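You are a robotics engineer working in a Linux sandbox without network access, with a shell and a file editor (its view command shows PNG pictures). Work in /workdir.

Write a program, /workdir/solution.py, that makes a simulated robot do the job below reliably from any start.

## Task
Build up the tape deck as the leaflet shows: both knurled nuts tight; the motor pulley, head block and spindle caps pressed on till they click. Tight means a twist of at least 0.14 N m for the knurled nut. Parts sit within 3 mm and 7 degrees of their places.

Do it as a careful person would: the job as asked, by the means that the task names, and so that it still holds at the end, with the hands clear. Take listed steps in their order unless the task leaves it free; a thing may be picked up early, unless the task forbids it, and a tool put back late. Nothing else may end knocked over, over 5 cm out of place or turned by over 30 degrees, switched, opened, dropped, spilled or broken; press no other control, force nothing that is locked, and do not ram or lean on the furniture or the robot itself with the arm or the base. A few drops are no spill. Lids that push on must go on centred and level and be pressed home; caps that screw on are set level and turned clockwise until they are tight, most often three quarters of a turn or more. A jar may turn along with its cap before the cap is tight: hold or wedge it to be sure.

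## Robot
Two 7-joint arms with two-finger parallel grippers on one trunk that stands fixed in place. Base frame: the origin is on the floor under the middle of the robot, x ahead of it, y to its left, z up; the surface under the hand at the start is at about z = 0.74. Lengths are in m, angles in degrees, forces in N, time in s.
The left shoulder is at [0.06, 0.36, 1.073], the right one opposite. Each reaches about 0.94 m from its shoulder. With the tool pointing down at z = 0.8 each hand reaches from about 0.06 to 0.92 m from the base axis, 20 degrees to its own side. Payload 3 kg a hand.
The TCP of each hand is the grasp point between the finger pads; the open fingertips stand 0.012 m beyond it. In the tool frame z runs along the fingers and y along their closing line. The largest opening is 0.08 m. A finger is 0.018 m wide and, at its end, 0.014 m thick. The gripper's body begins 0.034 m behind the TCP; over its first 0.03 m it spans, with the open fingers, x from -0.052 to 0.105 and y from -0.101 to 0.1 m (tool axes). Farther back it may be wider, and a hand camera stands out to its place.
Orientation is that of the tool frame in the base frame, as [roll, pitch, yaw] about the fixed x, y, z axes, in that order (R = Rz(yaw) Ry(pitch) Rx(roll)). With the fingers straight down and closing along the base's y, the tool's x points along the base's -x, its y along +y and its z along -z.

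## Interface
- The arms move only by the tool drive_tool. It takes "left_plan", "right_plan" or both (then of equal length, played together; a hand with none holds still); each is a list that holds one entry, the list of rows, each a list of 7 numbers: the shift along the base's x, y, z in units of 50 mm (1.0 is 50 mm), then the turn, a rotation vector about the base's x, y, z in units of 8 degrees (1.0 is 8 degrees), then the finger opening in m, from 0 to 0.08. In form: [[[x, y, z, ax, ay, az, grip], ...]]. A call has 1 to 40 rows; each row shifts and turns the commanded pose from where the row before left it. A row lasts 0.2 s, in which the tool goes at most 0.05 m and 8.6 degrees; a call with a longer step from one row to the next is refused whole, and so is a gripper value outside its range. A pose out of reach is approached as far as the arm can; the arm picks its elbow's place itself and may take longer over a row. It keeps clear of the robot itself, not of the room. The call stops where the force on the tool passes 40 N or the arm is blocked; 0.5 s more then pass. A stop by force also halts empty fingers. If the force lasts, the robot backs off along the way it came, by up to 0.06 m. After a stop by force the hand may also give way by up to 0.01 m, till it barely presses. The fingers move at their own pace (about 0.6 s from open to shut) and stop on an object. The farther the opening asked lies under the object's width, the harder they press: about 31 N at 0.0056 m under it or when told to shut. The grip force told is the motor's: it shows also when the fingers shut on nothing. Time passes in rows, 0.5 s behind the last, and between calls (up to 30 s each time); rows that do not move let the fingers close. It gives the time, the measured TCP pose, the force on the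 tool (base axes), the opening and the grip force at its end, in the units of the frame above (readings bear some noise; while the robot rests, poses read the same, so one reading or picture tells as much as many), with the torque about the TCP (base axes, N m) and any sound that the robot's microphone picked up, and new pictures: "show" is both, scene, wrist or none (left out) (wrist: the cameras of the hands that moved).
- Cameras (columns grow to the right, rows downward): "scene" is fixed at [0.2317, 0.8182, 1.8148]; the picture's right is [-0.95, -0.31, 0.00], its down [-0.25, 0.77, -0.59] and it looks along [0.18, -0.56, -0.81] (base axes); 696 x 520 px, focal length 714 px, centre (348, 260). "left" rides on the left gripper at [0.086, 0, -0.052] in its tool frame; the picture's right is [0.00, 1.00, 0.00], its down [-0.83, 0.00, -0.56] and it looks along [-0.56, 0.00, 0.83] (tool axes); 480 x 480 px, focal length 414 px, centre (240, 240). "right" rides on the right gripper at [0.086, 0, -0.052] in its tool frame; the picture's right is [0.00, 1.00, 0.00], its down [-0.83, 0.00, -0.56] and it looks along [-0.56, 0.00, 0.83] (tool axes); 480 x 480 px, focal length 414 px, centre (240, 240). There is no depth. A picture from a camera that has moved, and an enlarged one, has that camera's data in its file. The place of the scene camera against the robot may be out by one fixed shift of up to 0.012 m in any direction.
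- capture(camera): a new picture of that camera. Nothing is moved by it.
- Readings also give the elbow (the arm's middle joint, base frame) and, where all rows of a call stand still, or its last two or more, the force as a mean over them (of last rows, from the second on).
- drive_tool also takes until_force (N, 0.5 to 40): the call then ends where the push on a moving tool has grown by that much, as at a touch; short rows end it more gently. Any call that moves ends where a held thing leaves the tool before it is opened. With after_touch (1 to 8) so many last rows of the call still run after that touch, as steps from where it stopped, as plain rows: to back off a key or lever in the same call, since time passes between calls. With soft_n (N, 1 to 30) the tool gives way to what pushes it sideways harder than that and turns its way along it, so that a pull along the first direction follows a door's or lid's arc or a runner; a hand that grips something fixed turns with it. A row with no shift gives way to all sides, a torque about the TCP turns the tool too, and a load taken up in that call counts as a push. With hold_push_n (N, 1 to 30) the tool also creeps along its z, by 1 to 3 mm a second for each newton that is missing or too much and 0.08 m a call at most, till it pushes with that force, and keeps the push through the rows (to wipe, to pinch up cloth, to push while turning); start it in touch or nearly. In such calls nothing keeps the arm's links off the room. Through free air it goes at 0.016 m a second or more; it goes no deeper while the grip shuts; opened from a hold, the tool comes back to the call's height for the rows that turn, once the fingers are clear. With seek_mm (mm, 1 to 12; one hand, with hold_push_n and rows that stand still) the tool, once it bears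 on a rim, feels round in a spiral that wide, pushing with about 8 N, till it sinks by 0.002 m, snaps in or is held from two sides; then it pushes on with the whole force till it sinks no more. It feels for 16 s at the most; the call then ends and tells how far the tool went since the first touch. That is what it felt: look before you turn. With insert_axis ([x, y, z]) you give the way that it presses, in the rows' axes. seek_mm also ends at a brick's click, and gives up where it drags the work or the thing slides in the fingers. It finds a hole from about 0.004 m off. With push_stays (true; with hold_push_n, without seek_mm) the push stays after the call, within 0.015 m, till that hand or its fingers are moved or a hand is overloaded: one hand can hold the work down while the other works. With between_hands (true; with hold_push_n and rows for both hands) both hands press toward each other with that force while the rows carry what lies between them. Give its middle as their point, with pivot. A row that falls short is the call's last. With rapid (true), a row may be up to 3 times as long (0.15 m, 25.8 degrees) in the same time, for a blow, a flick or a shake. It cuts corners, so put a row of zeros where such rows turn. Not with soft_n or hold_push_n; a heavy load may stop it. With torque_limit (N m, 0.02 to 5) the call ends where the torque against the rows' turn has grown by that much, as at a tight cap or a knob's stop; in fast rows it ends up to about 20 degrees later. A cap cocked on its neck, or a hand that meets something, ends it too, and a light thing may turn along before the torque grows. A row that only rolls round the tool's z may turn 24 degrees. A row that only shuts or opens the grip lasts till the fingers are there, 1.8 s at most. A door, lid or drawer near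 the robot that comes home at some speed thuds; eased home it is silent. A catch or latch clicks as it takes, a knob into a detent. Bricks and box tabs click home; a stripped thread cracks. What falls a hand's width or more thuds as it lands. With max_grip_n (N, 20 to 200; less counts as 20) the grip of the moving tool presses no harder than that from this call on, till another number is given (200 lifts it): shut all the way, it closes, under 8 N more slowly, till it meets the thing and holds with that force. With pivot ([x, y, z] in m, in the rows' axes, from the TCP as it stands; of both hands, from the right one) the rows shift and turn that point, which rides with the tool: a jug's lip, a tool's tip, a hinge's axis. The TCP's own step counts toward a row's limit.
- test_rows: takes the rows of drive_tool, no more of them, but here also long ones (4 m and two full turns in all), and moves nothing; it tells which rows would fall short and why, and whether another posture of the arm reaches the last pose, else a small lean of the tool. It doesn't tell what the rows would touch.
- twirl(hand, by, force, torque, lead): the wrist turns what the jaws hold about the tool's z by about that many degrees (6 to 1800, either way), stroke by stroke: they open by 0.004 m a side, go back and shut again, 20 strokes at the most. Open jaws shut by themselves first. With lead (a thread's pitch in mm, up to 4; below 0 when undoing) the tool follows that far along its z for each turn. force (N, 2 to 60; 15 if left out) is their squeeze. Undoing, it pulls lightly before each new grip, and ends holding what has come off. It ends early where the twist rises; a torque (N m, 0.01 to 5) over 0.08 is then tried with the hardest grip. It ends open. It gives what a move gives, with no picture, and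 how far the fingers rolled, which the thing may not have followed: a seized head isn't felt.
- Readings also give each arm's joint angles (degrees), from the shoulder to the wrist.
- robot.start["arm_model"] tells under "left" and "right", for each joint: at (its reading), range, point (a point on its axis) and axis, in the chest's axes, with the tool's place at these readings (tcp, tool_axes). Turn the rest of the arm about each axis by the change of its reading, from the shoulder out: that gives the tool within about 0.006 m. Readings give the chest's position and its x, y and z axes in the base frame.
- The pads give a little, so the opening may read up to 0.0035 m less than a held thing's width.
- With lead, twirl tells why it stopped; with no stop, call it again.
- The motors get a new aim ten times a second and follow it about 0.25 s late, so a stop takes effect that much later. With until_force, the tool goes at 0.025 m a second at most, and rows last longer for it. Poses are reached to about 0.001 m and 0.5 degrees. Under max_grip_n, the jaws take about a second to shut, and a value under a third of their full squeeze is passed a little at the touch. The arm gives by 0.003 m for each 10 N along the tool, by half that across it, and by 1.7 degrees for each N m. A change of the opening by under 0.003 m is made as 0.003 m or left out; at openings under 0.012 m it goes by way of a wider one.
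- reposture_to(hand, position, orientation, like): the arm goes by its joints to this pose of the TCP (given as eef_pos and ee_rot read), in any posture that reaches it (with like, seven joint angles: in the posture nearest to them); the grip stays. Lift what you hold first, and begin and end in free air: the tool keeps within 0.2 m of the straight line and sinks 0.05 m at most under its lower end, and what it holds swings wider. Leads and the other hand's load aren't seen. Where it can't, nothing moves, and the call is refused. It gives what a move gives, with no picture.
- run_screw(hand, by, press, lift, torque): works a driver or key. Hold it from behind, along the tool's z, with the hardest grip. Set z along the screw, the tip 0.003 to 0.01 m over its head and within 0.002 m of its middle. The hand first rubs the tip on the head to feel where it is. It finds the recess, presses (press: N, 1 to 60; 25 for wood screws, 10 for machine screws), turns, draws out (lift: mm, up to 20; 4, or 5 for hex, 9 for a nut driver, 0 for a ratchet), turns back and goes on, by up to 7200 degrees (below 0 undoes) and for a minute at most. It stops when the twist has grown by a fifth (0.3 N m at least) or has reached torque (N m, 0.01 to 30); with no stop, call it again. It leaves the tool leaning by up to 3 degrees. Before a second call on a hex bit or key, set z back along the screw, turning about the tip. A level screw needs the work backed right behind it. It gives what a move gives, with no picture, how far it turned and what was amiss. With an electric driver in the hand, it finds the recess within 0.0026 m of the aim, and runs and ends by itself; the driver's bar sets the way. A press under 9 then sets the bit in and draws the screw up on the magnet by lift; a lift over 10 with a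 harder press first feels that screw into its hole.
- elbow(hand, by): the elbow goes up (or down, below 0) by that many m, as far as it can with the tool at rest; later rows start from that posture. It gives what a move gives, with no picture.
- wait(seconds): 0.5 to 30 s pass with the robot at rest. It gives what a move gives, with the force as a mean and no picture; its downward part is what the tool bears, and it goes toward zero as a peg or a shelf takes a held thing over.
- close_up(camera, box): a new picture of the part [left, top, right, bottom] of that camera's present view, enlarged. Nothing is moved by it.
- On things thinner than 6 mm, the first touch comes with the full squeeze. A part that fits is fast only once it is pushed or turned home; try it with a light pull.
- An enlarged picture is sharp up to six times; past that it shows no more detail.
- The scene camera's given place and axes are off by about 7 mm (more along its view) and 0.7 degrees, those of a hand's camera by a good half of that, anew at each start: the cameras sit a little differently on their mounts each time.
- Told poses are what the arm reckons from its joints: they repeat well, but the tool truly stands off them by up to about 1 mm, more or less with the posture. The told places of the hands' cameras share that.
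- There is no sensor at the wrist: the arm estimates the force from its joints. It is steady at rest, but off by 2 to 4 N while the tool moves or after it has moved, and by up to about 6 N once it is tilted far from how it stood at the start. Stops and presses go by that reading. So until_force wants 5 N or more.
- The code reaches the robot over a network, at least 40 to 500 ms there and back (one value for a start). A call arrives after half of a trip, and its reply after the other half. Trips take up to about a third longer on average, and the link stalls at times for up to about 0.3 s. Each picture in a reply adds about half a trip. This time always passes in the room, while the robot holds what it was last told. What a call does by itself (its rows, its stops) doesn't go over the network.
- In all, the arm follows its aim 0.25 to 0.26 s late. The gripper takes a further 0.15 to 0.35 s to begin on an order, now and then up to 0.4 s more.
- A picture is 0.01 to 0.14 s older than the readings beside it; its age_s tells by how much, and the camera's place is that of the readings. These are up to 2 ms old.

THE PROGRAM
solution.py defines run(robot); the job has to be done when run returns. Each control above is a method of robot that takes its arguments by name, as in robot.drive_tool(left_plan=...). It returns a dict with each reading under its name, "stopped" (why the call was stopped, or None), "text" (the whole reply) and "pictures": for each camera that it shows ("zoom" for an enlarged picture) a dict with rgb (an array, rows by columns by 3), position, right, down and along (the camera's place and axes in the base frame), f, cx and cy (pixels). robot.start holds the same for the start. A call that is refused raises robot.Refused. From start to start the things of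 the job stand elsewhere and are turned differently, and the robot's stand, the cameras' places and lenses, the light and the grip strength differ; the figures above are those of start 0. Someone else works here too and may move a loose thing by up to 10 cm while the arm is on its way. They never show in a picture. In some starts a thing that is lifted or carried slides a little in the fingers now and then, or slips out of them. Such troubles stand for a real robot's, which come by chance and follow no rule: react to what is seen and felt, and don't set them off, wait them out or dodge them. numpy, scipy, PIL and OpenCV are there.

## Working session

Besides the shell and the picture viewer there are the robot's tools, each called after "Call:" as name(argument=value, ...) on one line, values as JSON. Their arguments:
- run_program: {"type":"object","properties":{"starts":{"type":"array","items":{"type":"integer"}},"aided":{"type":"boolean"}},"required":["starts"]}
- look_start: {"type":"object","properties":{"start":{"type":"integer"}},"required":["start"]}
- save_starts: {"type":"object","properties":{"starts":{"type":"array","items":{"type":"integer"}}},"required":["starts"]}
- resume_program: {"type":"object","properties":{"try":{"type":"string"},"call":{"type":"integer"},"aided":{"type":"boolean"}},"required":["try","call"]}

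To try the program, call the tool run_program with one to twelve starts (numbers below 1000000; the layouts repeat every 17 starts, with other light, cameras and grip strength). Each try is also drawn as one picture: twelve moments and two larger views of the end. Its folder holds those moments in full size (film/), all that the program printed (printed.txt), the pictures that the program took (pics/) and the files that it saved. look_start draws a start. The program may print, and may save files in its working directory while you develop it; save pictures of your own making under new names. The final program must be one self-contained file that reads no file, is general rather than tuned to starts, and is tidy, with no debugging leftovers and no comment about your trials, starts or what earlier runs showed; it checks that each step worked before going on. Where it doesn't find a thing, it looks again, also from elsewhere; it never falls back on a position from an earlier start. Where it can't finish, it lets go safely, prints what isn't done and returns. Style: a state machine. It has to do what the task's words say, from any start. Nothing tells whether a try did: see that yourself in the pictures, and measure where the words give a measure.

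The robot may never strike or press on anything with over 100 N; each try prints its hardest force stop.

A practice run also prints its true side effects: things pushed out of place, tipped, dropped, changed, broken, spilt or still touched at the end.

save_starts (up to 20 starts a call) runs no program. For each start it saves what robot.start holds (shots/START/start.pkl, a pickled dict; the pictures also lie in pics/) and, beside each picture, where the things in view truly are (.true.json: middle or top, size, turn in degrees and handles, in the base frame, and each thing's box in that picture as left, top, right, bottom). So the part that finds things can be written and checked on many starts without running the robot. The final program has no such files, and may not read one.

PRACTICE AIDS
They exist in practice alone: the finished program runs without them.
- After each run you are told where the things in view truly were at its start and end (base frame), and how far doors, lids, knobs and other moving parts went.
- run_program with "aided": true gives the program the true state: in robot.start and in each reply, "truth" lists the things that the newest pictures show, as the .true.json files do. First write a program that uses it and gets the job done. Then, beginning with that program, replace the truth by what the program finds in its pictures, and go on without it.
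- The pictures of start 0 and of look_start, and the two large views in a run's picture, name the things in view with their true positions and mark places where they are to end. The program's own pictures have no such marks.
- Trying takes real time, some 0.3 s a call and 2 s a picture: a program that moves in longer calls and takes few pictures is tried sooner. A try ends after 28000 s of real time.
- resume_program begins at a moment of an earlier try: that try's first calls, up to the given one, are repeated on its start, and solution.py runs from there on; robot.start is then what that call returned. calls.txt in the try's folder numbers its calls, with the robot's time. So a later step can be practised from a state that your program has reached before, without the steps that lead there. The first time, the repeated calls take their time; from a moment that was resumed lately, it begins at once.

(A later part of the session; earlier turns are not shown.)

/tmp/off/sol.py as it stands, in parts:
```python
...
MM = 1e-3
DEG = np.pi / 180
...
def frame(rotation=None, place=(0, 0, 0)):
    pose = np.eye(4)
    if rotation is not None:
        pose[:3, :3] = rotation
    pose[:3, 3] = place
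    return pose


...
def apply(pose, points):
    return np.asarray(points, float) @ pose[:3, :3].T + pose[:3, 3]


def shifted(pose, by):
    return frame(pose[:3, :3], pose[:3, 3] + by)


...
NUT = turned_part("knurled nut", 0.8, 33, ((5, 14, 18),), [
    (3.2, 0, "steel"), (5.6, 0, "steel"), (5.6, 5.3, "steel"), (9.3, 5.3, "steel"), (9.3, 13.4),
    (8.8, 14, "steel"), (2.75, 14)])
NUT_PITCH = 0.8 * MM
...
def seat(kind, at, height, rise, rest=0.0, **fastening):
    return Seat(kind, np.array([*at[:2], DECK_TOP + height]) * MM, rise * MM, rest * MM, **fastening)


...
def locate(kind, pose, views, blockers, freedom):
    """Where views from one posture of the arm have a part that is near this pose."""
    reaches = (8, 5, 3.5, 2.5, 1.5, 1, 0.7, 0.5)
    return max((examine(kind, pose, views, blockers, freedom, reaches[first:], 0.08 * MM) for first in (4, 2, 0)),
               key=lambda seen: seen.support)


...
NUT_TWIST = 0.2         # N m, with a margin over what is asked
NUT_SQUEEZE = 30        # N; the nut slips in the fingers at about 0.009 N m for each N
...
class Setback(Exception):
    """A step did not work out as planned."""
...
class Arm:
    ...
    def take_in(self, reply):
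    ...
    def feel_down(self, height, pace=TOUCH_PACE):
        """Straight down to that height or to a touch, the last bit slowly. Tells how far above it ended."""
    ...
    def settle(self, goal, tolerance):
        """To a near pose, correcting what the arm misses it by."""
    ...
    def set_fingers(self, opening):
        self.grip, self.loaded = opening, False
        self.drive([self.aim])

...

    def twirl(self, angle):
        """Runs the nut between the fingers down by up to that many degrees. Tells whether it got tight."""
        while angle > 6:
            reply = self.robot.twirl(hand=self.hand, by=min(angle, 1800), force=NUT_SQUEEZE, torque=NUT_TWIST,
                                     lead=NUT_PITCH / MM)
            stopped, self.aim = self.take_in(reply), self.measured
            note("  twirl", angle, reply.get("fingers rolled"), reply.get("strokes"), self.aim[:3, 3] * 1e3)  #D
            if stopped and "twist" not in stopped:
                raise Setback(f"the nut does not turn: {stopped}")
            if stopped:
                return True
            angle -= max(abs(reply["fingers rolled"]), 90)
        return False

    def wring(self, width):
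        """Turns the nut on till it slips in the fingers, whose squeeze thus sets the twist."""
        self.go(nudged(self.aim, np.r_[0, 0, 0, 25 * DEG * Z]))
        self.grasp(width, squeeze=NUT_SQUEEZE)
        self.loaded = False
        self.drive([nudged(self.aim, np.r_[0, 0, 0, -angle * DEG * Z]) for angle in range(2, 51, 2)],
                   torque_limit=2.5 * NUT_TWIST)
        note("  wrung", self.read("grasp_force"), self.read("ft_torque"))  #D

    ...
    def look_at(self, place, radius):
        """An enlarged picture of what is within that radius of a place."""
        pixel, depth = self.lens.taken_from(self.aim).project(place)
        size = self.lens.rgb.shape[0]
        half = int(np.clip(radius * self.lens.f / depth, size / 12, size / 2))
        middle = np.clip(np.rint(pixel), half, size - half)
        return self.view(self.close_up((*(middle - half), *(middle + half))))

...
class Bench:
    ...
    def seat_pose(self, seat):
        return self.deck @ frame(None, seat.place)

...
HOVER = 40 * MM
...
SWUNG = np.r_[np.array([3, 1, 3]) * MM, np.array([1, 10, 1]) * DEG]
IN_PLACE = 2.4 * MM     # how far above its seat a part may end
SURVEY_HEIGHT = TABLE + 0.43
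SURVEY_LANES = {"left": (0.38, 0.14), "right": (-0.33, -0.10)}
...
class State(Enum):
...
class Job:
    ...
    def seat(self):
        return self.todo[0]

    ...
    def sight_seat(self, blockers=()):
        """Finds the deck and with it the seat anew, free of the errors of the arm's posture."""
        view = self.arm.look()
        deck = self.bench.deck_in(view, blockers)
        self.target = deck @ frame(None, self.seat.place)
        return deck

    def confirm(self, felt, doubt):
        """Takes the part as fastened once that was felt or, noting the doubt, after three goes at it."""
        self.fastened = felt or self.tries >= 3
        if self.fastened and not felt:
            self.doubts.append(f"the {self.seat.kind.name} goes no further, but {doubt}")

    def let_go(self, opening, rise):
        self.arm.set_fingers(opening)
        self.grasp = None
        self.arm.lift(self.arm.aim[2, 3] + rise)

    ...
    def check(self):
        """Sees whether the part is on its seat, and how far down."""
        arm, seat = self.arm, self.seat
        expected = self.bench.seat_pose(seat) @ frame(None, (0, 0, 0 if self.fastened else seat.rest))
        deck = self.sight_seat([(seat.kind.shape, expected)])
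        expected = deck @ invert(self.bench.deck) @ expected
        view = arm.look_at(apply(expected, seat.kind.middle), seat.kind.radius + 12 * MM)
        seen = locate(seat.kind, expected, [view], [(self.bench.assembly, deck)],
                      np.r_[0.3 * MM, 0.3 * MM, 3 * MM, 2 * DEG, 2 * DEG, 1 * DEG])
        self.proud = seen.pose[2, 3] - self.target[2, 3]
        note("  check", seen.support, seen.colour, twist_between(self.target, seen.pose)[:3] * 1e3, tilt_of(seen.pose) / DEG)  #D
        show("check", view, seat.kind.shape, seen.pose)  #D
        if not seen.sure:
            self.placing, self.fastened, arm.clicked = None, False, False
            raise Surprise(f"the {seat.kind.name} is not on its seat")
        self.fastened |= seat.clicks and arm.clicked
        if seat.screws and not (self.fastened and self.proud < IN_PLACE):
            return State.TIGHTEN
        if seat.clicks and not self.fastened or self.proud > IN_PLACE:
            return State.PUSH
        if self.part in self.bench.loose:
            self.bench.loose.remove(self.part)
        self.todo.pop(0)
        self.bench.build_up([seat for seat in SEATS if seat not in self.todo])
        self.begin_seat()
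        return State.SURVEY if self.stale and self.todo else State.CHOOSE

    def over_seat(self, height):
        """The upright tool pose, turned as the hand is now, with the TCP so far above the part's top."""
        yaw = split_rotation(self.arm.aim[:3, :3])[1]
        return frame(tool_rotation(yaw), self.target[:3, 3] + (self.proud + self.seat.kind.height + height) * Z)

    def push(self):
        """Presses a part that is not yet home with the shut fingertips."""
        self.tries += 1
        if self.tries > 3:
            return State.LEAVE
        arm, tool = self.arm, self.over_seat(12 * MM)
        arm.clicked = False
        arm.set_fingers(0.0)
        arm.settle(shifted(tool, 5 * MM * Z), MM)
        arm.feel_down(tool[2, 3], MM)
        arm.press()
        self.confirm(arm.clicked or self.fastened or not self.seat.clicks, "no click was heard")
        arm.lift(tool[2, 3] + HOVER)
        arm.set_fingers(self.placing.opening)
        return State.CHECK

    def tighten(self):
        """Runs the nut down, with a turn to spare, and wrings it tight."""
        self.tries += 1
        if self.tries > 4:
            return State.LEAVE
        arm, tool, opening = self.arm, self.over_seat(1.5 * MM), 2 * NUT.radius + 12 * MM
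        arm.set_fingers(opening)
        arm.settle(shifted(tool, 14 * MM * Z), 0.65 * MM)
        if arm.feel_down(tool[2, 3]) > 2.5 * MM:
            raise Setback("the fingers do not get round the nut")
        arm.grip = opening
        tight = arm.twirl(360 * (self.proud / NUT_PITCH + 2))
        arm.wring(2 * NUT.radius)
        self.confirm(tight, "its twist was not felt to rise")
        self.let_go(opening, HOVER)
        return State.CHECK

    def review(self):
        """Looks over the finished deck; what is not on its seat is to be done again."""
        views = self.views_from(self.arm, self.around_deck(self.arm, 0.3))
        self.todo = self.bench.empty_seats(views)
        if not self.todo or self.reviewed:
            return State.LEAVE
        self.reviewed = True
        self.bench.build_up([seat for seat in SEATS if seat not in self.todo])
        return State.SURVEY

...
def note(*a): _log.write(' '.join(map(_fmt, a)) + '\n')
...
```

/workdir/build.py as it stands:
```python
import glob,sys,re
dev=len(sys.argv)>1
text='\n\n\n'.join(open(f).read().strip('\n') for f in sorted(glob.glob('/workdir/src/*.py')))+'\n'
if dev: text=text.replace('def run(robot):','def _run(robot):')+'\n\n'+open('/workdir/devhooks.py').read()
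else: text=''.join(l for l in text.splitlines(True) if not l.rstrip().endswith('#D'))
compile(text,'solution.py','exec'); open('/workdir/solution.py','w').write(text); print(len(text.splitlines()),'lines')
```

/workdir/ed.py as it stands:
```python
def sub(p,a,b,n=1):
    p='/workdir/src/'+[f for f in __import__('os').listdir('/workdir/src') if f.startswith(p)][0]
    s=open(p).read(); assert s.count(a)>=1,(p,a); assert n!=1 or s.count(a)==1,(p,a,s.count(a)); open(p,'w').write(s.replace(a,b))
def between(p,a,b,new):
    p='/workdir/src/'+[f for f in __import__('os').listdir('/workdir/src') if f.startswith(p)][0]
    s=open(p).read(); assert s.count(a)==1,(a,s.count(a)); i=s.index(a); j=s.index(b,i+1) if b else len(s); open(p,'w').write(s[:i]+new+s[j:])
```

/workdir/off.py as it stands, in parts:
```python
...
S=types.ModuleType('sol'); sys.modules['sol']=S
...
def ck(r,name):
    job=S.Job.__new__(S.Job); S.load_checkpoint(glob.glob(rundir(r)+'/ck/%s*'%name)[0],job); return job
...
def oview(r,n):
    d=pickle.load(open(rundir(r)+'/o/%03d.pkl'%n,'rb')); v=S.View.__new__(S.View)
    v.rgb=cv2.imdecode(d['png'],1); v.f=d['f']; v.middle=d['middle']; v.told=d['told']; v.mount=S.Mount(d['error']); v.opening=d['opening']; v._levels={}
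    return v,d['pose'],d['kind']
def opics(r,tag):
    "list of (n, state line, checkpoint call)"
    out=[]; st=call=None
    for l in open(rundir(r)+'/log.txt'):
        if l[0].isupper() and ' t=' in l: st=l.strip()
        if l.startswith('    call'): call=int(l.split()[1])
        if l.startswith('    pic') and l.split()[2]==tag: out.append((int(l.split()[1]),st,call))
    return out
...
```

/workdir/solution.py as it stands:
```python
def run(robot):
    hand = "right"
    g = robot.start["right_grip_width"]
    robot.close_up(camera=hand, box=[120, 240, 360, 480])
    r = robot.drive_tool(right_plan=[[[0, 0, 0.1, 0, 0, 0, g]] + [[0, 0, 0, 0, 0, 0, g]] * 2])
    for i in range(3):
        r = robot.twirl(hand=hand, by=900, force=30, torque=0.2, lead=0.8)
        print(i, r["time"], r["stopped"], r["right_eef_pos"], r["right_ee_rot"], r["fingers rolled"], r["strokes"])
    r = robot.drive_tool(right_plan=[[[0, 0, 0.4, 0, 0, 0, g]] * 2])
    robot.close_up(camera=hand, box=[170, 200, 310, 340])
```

```bash
cd /workdir && cat u21.py; cat off.py; sed -n 1,207p src/d_fit.py | grep -n "def \|class "; grep -n "def locate" -A22 src/e_search.py; grep -n "class Sighting" -A50 src/e_search.py
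```

```text
import glob,re,collections,numpy as np
res=collections.defaultdict(list)
for r in sorted(glob.glob('runs/02[3-9]_*')+glob.glob('runs/03*')):
    try: L=[l.rstrip() for l in open(r+'/log.txt') if not l.startswith('    ')]
    except: continue
    st=prev=name=None; dz=felt=None
    for l in L:
        m=re.match(r'([A-Z_]+) t=\d+ (.*?) (left|right)',l)
        if m: prev,st,name=st,m.group(1),m.group(2)
        if l.startswith('  deck'): dz=float(re.search(r'\[(.*?)\]',l).group(1).split()[2])
        if l.startswith('  proud'): felt=float(l.split()[1])
        if l.startswith('  check') and float(l.split()[1])>0.5:
            v=re.search(r'\[(.*?)\]',l).group(1).split()
            if '030_' in r and name in('spindle cap','motor pulley','head block'): continue
            res[name+(' '+prev if 'nut' in name else '')].append((float(v[2]),dz,felt))
for k,v in res.items():
    v=np.array(v,float); a,d,f=v.T
    print('%-22s n=%3d  proud %.2f sd %.2f [%.1f %.1f] | deck dz %.2f sd %.2f [%.1f %.1f] | sum %.2f sd %.2f [%.1f %.1f] | felt %.2f sd %.2f [%.1f %.1f]'%(k,len(v),*[x for y in (a,d,a+d,f) for x in (y.mean(),y.std(),y.min(),y.max())]))
# offline helper: load dev solution, checkpoints and pictures
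import os,sys,json,glob,types,numpy as np
os.environ['OMP_NUM_THREADS']='1'
from PIL import Image
os.makedirs('/tmp/off',exist_ok=True)
text='\n\n\n'.join(open(f).read().strip('\n') for f in sorted(glob.glob('/workdir/src/*.py')))+'\n'
text=text.replace('def run(robot):','def _run(robot):')+'\n\n'+open('/workdir/devhooks.py').read()
S=types.ModuleType('sol'); sys.modules['sol']=S
cwd=os.getcwd(); os.chdir('/tmp/off'); open('/tmp/off/sol.py','w').write(text); exec(compile(text,'/tmp/off/sol.py','exec'),S.__dict__); os.chdir(cwd)
S.note=lambda *a: print(' '.join(map(S._fmt,a))); _show=S.show; S.show=lambda *a:None
S._ROBOT.append(None)
def rundir(r): return glob.glob('/workdir/runs/%s*'%r)[0] if not r.startswith('/') else r
def ck(r,name):
    job=S.Job.__new__(S.Job); S.load_checkpoint(glob.glob(rundir(r)+'/ck/%s*'%name)[0],job); return job
def picfiles(r): return sorted((f for f in glob.glob(rundir(r)+'/pics/*.png') if not os.path.basename(f).startswith('000')),key=lambda f:int(os.path.basename(f).split('_')[0]))
def piccalls(r): return [int(l.split()[0]) for l in open(rundir(r)+'/calls.txt') if 'capture' in l or 'close_up' in l]
def picfile(r,call): return dict(zip(piccalls(r),picfiles(r)))[call]
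def picture(f):
    d=json.load(open(f[:-4]+'.json')); d['rgb']=np.array(Image.open(f).convert('RGB')); return d
def view(r,call,arm,opening=0.08): return S.View(picture(picfile(r,call)),arm.mount,opening)
def sharp(r,call,arm):
    cs=piccalls(r); i=cs.index(call); ps=[picture(picfile(r,c)) for c in cs[i:i+5]]
    whole=ps[0]; size=480; half=240; rgb=np.zeros((960,960,3),np.uint8)
    for (left,top),p in zip(S.product((0,half),repeat=2),ps[1:]):
        rgb[2*top:2*top+size,2*left:2*left+size]=S.match_tones(p['rgb'],whole['rgb'][top:top+half,left:left+half])
    return S.View({**whole,'rgb':rgb,**{k:2*whole[k] for k in ('f','cx','cy')}},arm.mount,0.08)
def overlay(v,items):
    import cv2
    im=v.rgb.copy()
    for shape,pose in items:
        t=S.trace(shape,pose,v)
        for p,n in zip(t.pixels,t.normals):
            d=np.array([n[1],-n[0]])*1.5
            cv2.line(im,tuple(((p-d)*16).astype(int)),tuple(((p+d)*16).astype(int)),(0,255,0),1,cv2.LINE_AA,4)
    return im
import pickle,cv2
def oview(r,n):
    d=pickle.load(open(rundir(r)+'/o/%03d.pkl'%n,'rb')); v=S.View.__new__(S.View)
    v.rgb=cv2.imdecode(d['png'],1); v.f=d['f']; v.middle=d['middle']; v.told=d['told']; v.mount=S.Mount(d['error']); v.opening=d['opening']; v._levels={}
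    return v,d['pose'],d['kind']
def opics(r,tag):
    "list of (n, state line, checkpoint call)"
    out=[]; st=call=None
    for l in open(rundir(r)+'/log.txt'):
        if l[0].isupper() and ' t=' in l: st=l.strip()
        if l.startswith('    call'): call=int(l.split()[1])
        if l.startswith('    pic') and l.split()[2]==tag: out.append((int(l.split()[1]),st,call))
    return out
def sviews(r,c0,c1,job):
    out=[]
    cs=piccalls(r); fs=picfiles(r); names={int(l.split()[0]):l.split()[3] for l in open(rundir(r)+'/calls.txt') if l[0].isdigit()}
    for i,c in enumerate(cs):
        if c0<=c<=c1 and names[c]=='capture' and all(names.get(c+k)=='close_up' for k in (1,2,3,4)):
            out.append(sharp(r,c,job.arms['right' in os.path.basename(fs[i])]))
    return out
def ckcalls(r): return [(int(os.path.basename(f)[:4]),os.path.basename(f)[5:-4]) for f in sorted(glob.glob(rundir(r)+'/ck/*.pkl'))]
def mont(ims,out,cols=4,size=400):
    ims=[cv2.resize(i,(size,size),interpolation=cv2.INTER_AREA) for i in ims]
    ims+=[np.zeros_like(ims[0])]*(-len(ims)%cols)
    Image.fromarray(np.vstack([np.hstack(ims[i:i+cols]) for i in range(0,len(ims),cols)])).save(out)
9:class Mount:
14:class View:
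17:    def __init__(self, picture, mount, opening):
26:    def pose(self):
30:    def tool(self):
34:    def eye(self):
37:    def taken_from(self, tool):
43:    def project(self, points):
49:    def inside(self, pixels, border=0.0):
53:    def finger_blockers(self):
56:    def open_to(self, points, blockers=()):
64:    def mask(self, blockers, height):
74:    def level(self, blur):
82:def sample(image, pixels):
88:class Trace:
98:def trace(shape, pose, view, blockers=()):
113:def edges_near(view, line, reach):
139:class Fit:
146:    def evidence(self):
150:def refine(shape, pose, views, reaches, freedom, blockers=(), slack=0.5 * MM, pivot=(0, 0, 0), mounts=()):
278:def locate(kind, pose, views, blockers, freedom):
279-    """Where views from one posture of the arm have a part that is near this pose."""
280-    reaches = (8, 5, 3.5, 2.5, 1.5, 1, 0.7, 0.5)
281-    return max((examine(kind, pose, views, blockers, freedom, reaches[first:], 0.08 * MM) for first in (4, 2, 0)),
282-               key=lambda seen: seen.support)
283-
284-
285-def views_of(place, views, blockers, count):
286-    """The nearest views that show the place and what is close around it."""
287-    around = place + 9 * MM * np.r_[np.eye(3), -np.eye(3)[:2]]
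288-    shown = [(view.inside(view.project(around)[0], 4) & view.open_to(around, blockers)).mean() for view in views]
289-    order = sorted(range(len(views)), key=lambda i: (-shown[i], np.linalg.norm(views[i].eye - place)))
290-    return [views[i] for i in order[:count] if shown[i] >= max(0.4, max(shown) - 0.3)]
291-
292-
293-def recognise(kinds, views, spot, radius, ground, blockers, tries):
294-    """Sightings of these kinds around a spot, the best first."""
295-    views = views_of(np.r_[spot[:2], ground + 8 * MM], views, blockers, 3)
296-    if not views:
297-        return []
298-    patch = Patch(views, spot, radius, ground, blockers)
299-    guesses = sorted(((score, kind, pose) for kind in kinds for score, pose in patch.guesses(kind, tries[1])),
300-                     key=lambda guess: -guess[0])
231:class Sighting:
232-    kind: Kind
233-    pose: np.ndarray
234-    support: float = 0.0
235-    colour: float = 0.0
236-    length: float = 0.0     # of its outline in one view
237-    spare: bool = False     # it is faint, or better sightings make up the number of such parts
238-
239-    @property
240-    def middle(self):
241-        return apply(self.pose, self.kind.middle)
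242-
243-    @property
244-    def worth(self):
245-        return worth(self.support, self.colour) * np.sqrt(self.length)
246-
247-    @property
248-    def sure(self):
249-        """Whether a close view bears it out."""
250-        return self.support > 0.47 and self.colour > 0.4
251-
252-    @property
253-    def tilt(self):
254-        return float(self.kind.tilt(self.pose[2, 2]))
255-
256-    def covers(self, spot):
257-        return np.linalg.norm(self.middle[:2] - spot[:2]) < self.kind.radius + 4 * MM
258-
259-    def is_like(self, other):
260-        """Whether both are of one kind in about one attitude."""
261-        turned = self.pose[:3, :3].T @ other.pose[:3, :3]
262-        return self.kind is other.kind and (self.kind.tilt(turned[2, 2]) if self.kind.round
263-                                            else np.linalg.norm(turn_vector(turned))) < 20 * DEG
264-
265-    def overlaps(self, other):
266-        return ((self.kind is PLATE) == (other.kind is PLATE) and
267-                np.linalg.norm(self.middle - other.middle) < 0.6 * (self.kind.radius + other.kind.radius))
268-
269-
270-def examine(kind, pose, views, blockers, freedom, reaches=(3, 2, 1.3, 0.9), slack=0.6 * MM):
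271-    """Fits a part to the views, turning it about its middle, and judges the result."""
272-    fit = refine(kind.shape, pose, views, np.array(reaches) * MM, freedom, blockers,
273-                 slack=slack, pivot=kind.middle)
274-    colour = colour_share(kind.shape, [shifted(fit.pose, shift) for shift in fit.shifts], views, blockers)
275-    return Sighting(kind, fit.pose, fit.support, colour, fit.length / len(views))
276-
277-
278-def locate(kind, pose, views, blockers, freedom):
279-    """Where views from one posture of the arm have a part that is near this pose."""
280-    reaches = (8, 5, 3.5, 2.5, 1.5, 1, 0.7, 0.5)
281-    return max((examine(kind, pose, views, blockers, freedom, reaches[first:], 0.08 * MM) for first in (4, 2, 0)),
```

```bash
cd /workdir && cat > /tmp/e1.py <<'EOF'
import sys; sys.path.insert(0,'/workdir')
from ed import *
between('g_', '    def twirl(self, angle):', '    def wring(self, width):', '''    def twirl(self, angle):
        """Turns the nut between the fingers on by up to that many degrees. Tells whether it was tight already."""
        reply = self.robot.twirl(hand=self.hand, by=min(angle, 1800), force=NUT_SQUEEZE, torque=NUT_TWIST,
                                 lead=NUT_PITCH / MM)
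        stopped, self.aim = self.take_in(reply), self.measured
        note("  twirl", angle, reply.get("fingers rolled"), reply.get("strokes"), self.aim[:3, 3] * 1e3, np.rint(self.angles / DEG))  #D
        if stopped and "twist" not in stopped:
            raise Setback(f"the nut does not turn: {stopped}")
        return bool(stopped) and abs(reply["fingers rolled"]) < 30

''')
sub('j_', '''IN_PLACE = 2.4 * MM     # how far above its seat a part may end
''', '''ON_PINS = np.r_[np.array([0.3, 0.3, 3]) * MM, np.array([2, 2, 1]) * DEG]   # and one on its seat
TOLERANCE = 3 * MM      # how far above its seat a part may end
IN_PLACE = 2.4 * MM     # from there on it is pushed further first
PUSHES, TWIRLS = 3, 8   # the most goes at one part
''')
between('j_', '    def confirm(self, felt, doubt):', '    def let_go(', '''    def confirm(self, felt, goes, doubt):
        """Takes the part as fastened once that was felt or, noting the doubt, after so many goes at it."""
        self.fastened = felt or self.tries >= goes
        if self.fastened and not felt:
            self.doubts.append(f"the {self.seat.kind.name} goes no further, but {doubt}")

''')
between('j_', '        expected = self.bench.seat_pose(seat) @ frame(None, (0, 0, 0 if', '        self.proud = seen.pose[2, 3]', '''        deck = self.sight_seat([(seat.kind.shape, shifted(self.bench.seat_pose(seat), seat.rest / 2 * Z))])
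        view = arm.look_at(apply(self.target, seat.kind.middle), seat.kind.radius + 12 * MM)
        seen = max((locate(seat.kind, shifted(self.target, height * Z), [view], [(self.bench.assembly, deck)], ON_PINS)
                    for height in {0.0, seat.rest / 2, seat.rest}), key=lambda sighting: sighting.support)
''')
sub('j_', '''        if seat.screws and not (self.fastened and self.proud < IN_PLACE):
            return State.TIGHTEN
        if seat.clicks and not self.fastened or self.proud > IN_PLACE:
            return State.PUSH
''', '''        down = self.proud < (IN_PLACE if self.tries < 2 else TOLERANCE)
        if not down or (seat.clicks or seat.screws) and not self.fastened:
            return State.TIGHTEN if seat.screws else State.PUSH
''')
sub('j_', '''        if self.tries > 3:
            return State.LEAVE
        arm, tool = self.arm, self.over_seat(12 * MM)''', '''        if self.tries > PUSHES:
            return State.LEAVE
        arm, tool = self.arm, self.over_seat(12 * MM)''')
sub('j_', 'not self.seat.clicks, "no click was heard")', 'not self.seat.clicks, PUSHES, "no click was heard")')
between('j_', '    def tighten(self):', '    def review(self):', '''    def tighten(self):
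        """Takes the nut anew and turns it on. Only one that such a fresh grip cannot turn counts as tight."""
        self.tries += 1
        if self.tries > TWIRLS:
            return State.LEAVE
        arm, tool, opening = self.arm, self.over_seat(3 * MM), 2 * NUT.radius + 12 * MM
        arm.set_fingers(opening)
        arm.settle(shifted(tool, 13 * MM * Z), 0.65 * MM)
        if arm.feel_down(tool[2, 3]) > 2.5 * MM:
            raise Setback("the fingers do not get round the nut")
        self.confirm(arm.twirl(360 * (max(self.proud, 0) / NUT_PITCH + 2)), TWIRLS, "it was not felt to be tight")
        if self.fastened:
            arm.wring(2 * NUT.radius)
        self.let_go(opening, HOVER + 10 * MM)
        return State.CHECK

''')
EOF
python /tmp/e1.py && python build.py dev && cat > u23.py <<'EOF'
from off import *
import collections
S.note=lambda *a:None
res=collections.defaultdict(list)
for r in sorted(glob.glob('/workdir/runs/029_*')+glob.glob('/workdir/runs/026_*')):
    for n,st,call in opics(r,'check'):
        v,pose,kind=oview(r,n)
        if kind not in ('knurled nut','motor pulley','head block'): continue
        job=ck(r,'%04d_CHECK'%call); seat=job.seat
        dv,deck,_=oview(r,n-1)
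        target=deck@S.frame(None,seat.place)
        ss=[S.locate(seat.kind,S.shifted(target,h*S.Z),[v],[(job.bench.assembly,deck)],S.ON_PINS) for h in (0,seat.rest/2,seat.rest)]
        b=max(ss,key=lambda s:s.support)
        old=(pose-target)[2,3]*1e3; new=(b.pose-target)[2,3]*1e3
        res[kind,old>3].append((old,new,b.support))
        if abs(old-new)>0.4: print(r[-12:],n,kind,'old %.2f'%old,[('%.2f'%((s.pose-target)[2,3]*1e3),'%.2f'%s.support) for s in ss],flush=True)
for k,v in res.items():
    v=np.array(v); print(k,len(v),v.mean(0),v.std(0),v.min(0),v.max(0))
EOF
time python u23.py
```

```text
2496 lines
('motor pulley', False) 20 [0.434 0.451 0.881] [0.171 0.175 0.014] [-0.161 -0.161  0.857] [0.635 0.653 0.903]
('knurled nut', True) 37 [5.255 5.233 0.77 ] [0.341 0.339 0.031] [4.46  4.459 0.652] [5.954 5.922 0.807]
('knurled nut', False) 37 [0.572 0.61  0.792] [0.339 0.351 0.018] [-0.204 -0.144  0.751] [1.182 1.268 0.832]
('head block', False) 18 [-0.925 -0.918  0.881] [0.219 0.221 0.023] [-1.266 -1.255  0.85 ] [-0.408 -0.407  0.932]
real	0m35.345s
user	0m34.352s
sys	0m1.120s
```

```bash
cd /workdir && python build.py dev
```

```text
2496 lines
```

Call:
run_program(starts=[120,121,125,128])

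```text
start 120: the program ran to its end; ended at 1614 s after 775 calls; force stops 0; side effects: none; picture: runs/034_start120/film.png
truly, at the start (base frame, m): tape deck middle [0.48, 0.136, 0.785], turned 176.0 degrees; brass flywheel middle [0.351, -0.039, 0.773], turned 63.0 degrees; idler wheel middle [0.373, -0.133, 0.76], turned -140.0 degrees; reel table middle [0.475, -0.061, 0.763], turned -89.0 degrees; guide roller middle [0.63, -0.151, 0.759], turned 71.0 degrees; reel table middle [0.611, -0.034, 0.763], turned -172.0 degrees; guide roller middle [0.653, -0.205, 0.747], turned -171.0 degrees; head plate middle [0.49, 0.415, 0.775], turned 0.0 degrees; pinch roller middle [0.626, 0.347, 0.759], turned 70.0 degrees; motor pulley middle [0.457, -0.117, 0.758], turned 96.0 degrees; spindle cap middle [0.491, -0.134, 0.758], turned -94.0 degrees; spindle cap middle [0.538, -0.137, 0.758], turned -117.0 degrees; head block middle [0.643, 0.287, 0.758], turned -96.0 degrees; knurled nut middle [0.37, 0.321, 0.757], turned 75.0 degrees; knurled nut middle [0.322, 0.387, 0.749], turned -94.0 degrees; wheel board middle [0.495, -0.103, 0.748], turned -89.0 degrees
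truly, at the end (base frame, m): tape deck middle [0.48, 0.136, 0.785], turned 176.0 degrees; brass flywheel middle [0.461, 0.177, 0.801], turned 130.0 degrees; idler wheel middle [0.457, 0.131, 0.79], turned -173.0 degrees; reel table middle [0.392, 0.089, 0.807], turned 156.0 degrees; guide roller middle [0.593, 0.131, 0.812], turned 134.0 degrees; reel table middle [0.56, 0.078, 0.807], turned 145.0 degrees; guide roller middle [0.367, 0.147, 0.812], turned -106.0 degrees; head plate middle [0.484, 0.184, 0.811], turned 176.0 degrees; pinch roller middle [0.462, 0.193, 0.812], turned 7.0 degrees; motor pulley middle [0.456, 0.105, 0.791], turned -26.0 degrees; spindle cap middle [0.392, 0.089, 0.828], turned -29.0 degrees; spindle cap middle [0.56, 0.078, 0.828], turned -92.0 degrees; head block middle [0.515, 0.172, 0.814], turned 176.0 degrees; knurled nut middle [0.569, 0.178, 0.81], turned 30.0 degrees; knurled nut middle [0.397, 0.189, 0.81], turned -153.0 degrees
The tape deck is built up.

start 121: the program ran to its end; ended at 1586 s after 794 calls; force stops 0; side effects: none; picture: runs/034_start121/film.png
truly, at the start (base frame, m): tape deck middle [0.563, 0.129, 0.785], turned 94.0 degrees; brass flywheel middle [0.489, -0.057, 0.773], turned -29.0 degrees; idler wheel middle [0.519, -0.129, 0.76], turned 98.0 degrees; reel table middle [0.62, -0.078, 0.763], turned -90.0 degrees; guide roller middle [0.617, -0.183, 0.759], turned -157.0 degrees; reel table middle [0.714, -0.114, 0.763], turned 4.0 degrees; guide roller middle [0.727, -0.201, 0.759], turned -4.0 degrees; head plate middle [0.64, 0.415, 0.775], turned 0.0 degrees; pinch roller middle [0.516, 0.357, 0.759], turned -48.0 degrees; motor pulley middle [0.75, -0.053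, 0.758], turned 14.0 degrees; spindle cap middle [0.653, -0.193, 0.758], turned -135.0 degrees; spindle cap middle [0.544, -0.203, 0.758], turned 39.0 degrees; head block middle [0.693, 0.302, 0.76], turned 78.0 degrees; knurled nut middle [0.828, 0.425, 0.747], turned -146.0 degrees; knurled nut middle [0.456, 0.309, 0.747], turned -152.0 degrees; wheel board middle [0.64, -0.12, 0.748], turned -90.0 degrees
truly, at the end (base frame, m): tape deck middle [0.562, 0.129, 0.785], turned 94.0 degrees; brass flywheel middle [0.6, 0.154, 0.801], turned 54.0 degrees; idler wheel middle [0.554, 0.151, 0.79], turned 119.0 degrees; reel table middle [0.516, 0.042, 0.807], turned -46.0 degrees; guide roller middle [0.572, 0.016, 0.812], turned -139.0 degrees; reel table middle [0.505, 0.209, 0.807], turned 27.0 degrees; guide roller middle [0.558, 0.242, 0.812], turned 2.0 degrees; head plate middle [0.61, 0.133, 0.811], turned 94.0 degrees; pinch roller middle [0.616, 0.155, 0.812], turned -14.0 degrees; motor pulley middle [0.528, 0.149, 0.791], turned -88.0 degrees; spindle cap middle [0.505, 0.21, 0.828], turned -141.0 degrees; spindle cap middle [0.515, 0.042, 0.828], turned 85.0 degrees; head block middle [0.603, 0.1, 0.814], turned 94.0 degrees; knurled nut middle [0.604, 0.218, 0.81], turned 45.0 degrees; knurled nut middle [0.615, 0.046, 0.81], turned 122.0 degrees
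The tape deck is built up.

start 125: the program ran to its end; ended at 1697 s after 746 calls; force stops 0; side effects: none; picture: runs/034_start125/film.png
truly, at the start (base frame, m): tape deck middle [0.511, 0.041, 0.785], turned -97.0 degrees; brass flywheel middle [0.41, -0.148, 0.773], turned -179.0 degrees; idler wheel middle [0.474, -0.262, 0.76], turned 22.0 degrees; reel table middle [0.384, -0.299, 0.763], turned 111.0 degrees; guide roller middle [0.628, -0.197, 0.759], turned 35.0 degrees; reel table middle [0.564, -0.152, 0.763], turned -117.0 degrees; guide roller middle [0.473, -0.203, 0.759], turned -172.0 degrees; head plate middle [0.476, 0.327, 0.775], turned 0.0 degrees; pinch roller middle [0.564, 0.23, 0.759], turned -122.0 degrees; motor pulley middle [0.508, -0.314, 0.748], turned -91.0 degrees; spindle cap middle [0.626, -0.145, 0.758], turned 98.0 degrees; spindle cap middle [0.608, -0.294, 0.758], turned 12.0 degrees; head block middle [0.616, 0.262, 0.76], turned -64.0 degrees; knurled nut middle [0.486, 0.223, 0.757], turned 21.0 degrees; knurled nut middle [0.433, 0.222, 0.757], turned -155.0 degrees; putty tin middle [0.57, -0.475, 0.757], turned -100.0 degrees
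truly, at the end (base frame, m): tape deck middle [0.509, 0.042, 0.785], turned -96.0 degrees; brass flywheel middle [0.467, 0.024, 0.801], turned -145.0 degrees; idler wheel middle [0.512, 0.019, 0.79], turned 55.0 degrees; reel table middle [0.551, -0.048, 0.807], turned 165.0 degrees; guide roller middle [0.493, -0.07, 0.812], turned -19.0 degrees; reel table middle [0.57, 0.12, 0.807], turned -44.0 degrees; guide roller middle [0.518, 0.155, 0.812], turned -133.0 degrees; head plate middle [0.461, 0.047, 0.811], turned -96.0 degrees; pinch roller middle [0.451, 0.026, 0.812], turned -8.0 degrees; motor pulley middle [0.539, 0.016, 0.791], turned 10.0 degrees; spindle cap middle [0.57, 0.119, 0.828], turned -6.0 degrees; spindle cap middle [0.551, -0.048, 0.828], turned -46.0 degrees; head block middle [0.474, 0.078, 0.814], turned -96.0 degrees; knurled nut middle [0.471, 0.132, 0.81], turned 78.0 degrees; knurled nut middle [0.452, -0.038, 0.81], turned 138.0 degrees; putty tin middle [0.57, -0.475, 0.757], turned -100.0 degrees
In doubt: the knurled nut goes no further, but it was not felt to be tight

start 128: the program ran to its end; ended at 1753 s after 915 calls; force stops 0; side effects: none; picture: runs/034_start128/film.png
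truly, at the start (base frame, m): tape deck middle [0.61, 0.18, 0.785], turned -90.0 degrees; brass flywheel middle [0.437, -0.046, 0.773], turned -143.0 degrees; idler wheel middle [0.45, -0.146, 0.76], turned -68.0 degrees; reel table middle [0.572, -0.153, 0.763], turned -175.0 degrees; guide roller middle [0.732, -0.081, 0.759], turned -63.0 degrees; reel table middle [0.685, 0.006, 0.763], turned -115.0 degrees; guide roller middle [0.605, -0.082, 0.759], turned -137.0 degrees; head plate middle [0.59, 0.465, 0.775], turned 0.0 degrees; pinch roller middle [0.65, 0.534, 0.75], turned 4.0 degrees; motor pulley middle [0.511, -0.06, 0.758], turned 139.0 degrees; spindle cap middle [0.793, -0.146, 0.747], turned -71.0 degrees; spindle cap middle [0.508, -0.124, 0.758], turned 32.0 degrees; head block middle [0.52, 0.323, 0.751], turned 3.0 degrees; knurled nut middle [0.439, 0.381, 0.757], turned -87.0 degrees; knurled nut middle [0.525, 0.416, 0.757], turned 126.0 degrees; wheel board middle [0.59, -0.07, 0.748], turned -90.0 degrees
truly, at the end (base frame, m): tape deck middle [0.608, 0.18, 0.785], turned -90.0 degrees; brass flywheel middle [0.568, 0.158, 0.801], turned -103.0 degrees; idler wheel middle [0.614, 0.157, 0.79], turned 2.0 degrees; reel table middle [0.66, 0.096, 0.807], turned 122.0 degrees; guide roller middle [0.605, 0.067, 0.812], turned -53.0 degrees; reel table middle [0.66, 0.264, 0.807], turned 80.0 degrees; guide roller middle [0.605, 0.293, 0.812], turned -130.0 degrees; head plate middle [0.56, 0.18, 0.811], turned -90.0 degrees; pinch roller middle [0.552, 0.158, 0.812], turned 129.0 degrees; motor pulley middle [0.64, 0.158, 0.791], turned -171.0 degrees; spindle cap middle [0.66, 0.096, 0.828], turned -169.0 degrees; spindle cap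 middle [0.66, 0.264, 0.828], turned 140.0 degrees; head block middle [0.569, 0.212, 0.814], turned -90.0 degrees; knurled nut middle [0.56, 0.094, 0.81], turned -1.0 degrees; knurled nut middle [0.56, 0.266, 0.81], turned -155.0 degrees
pick: the part has slipped out of the fingers
The tape deck is built up.
```

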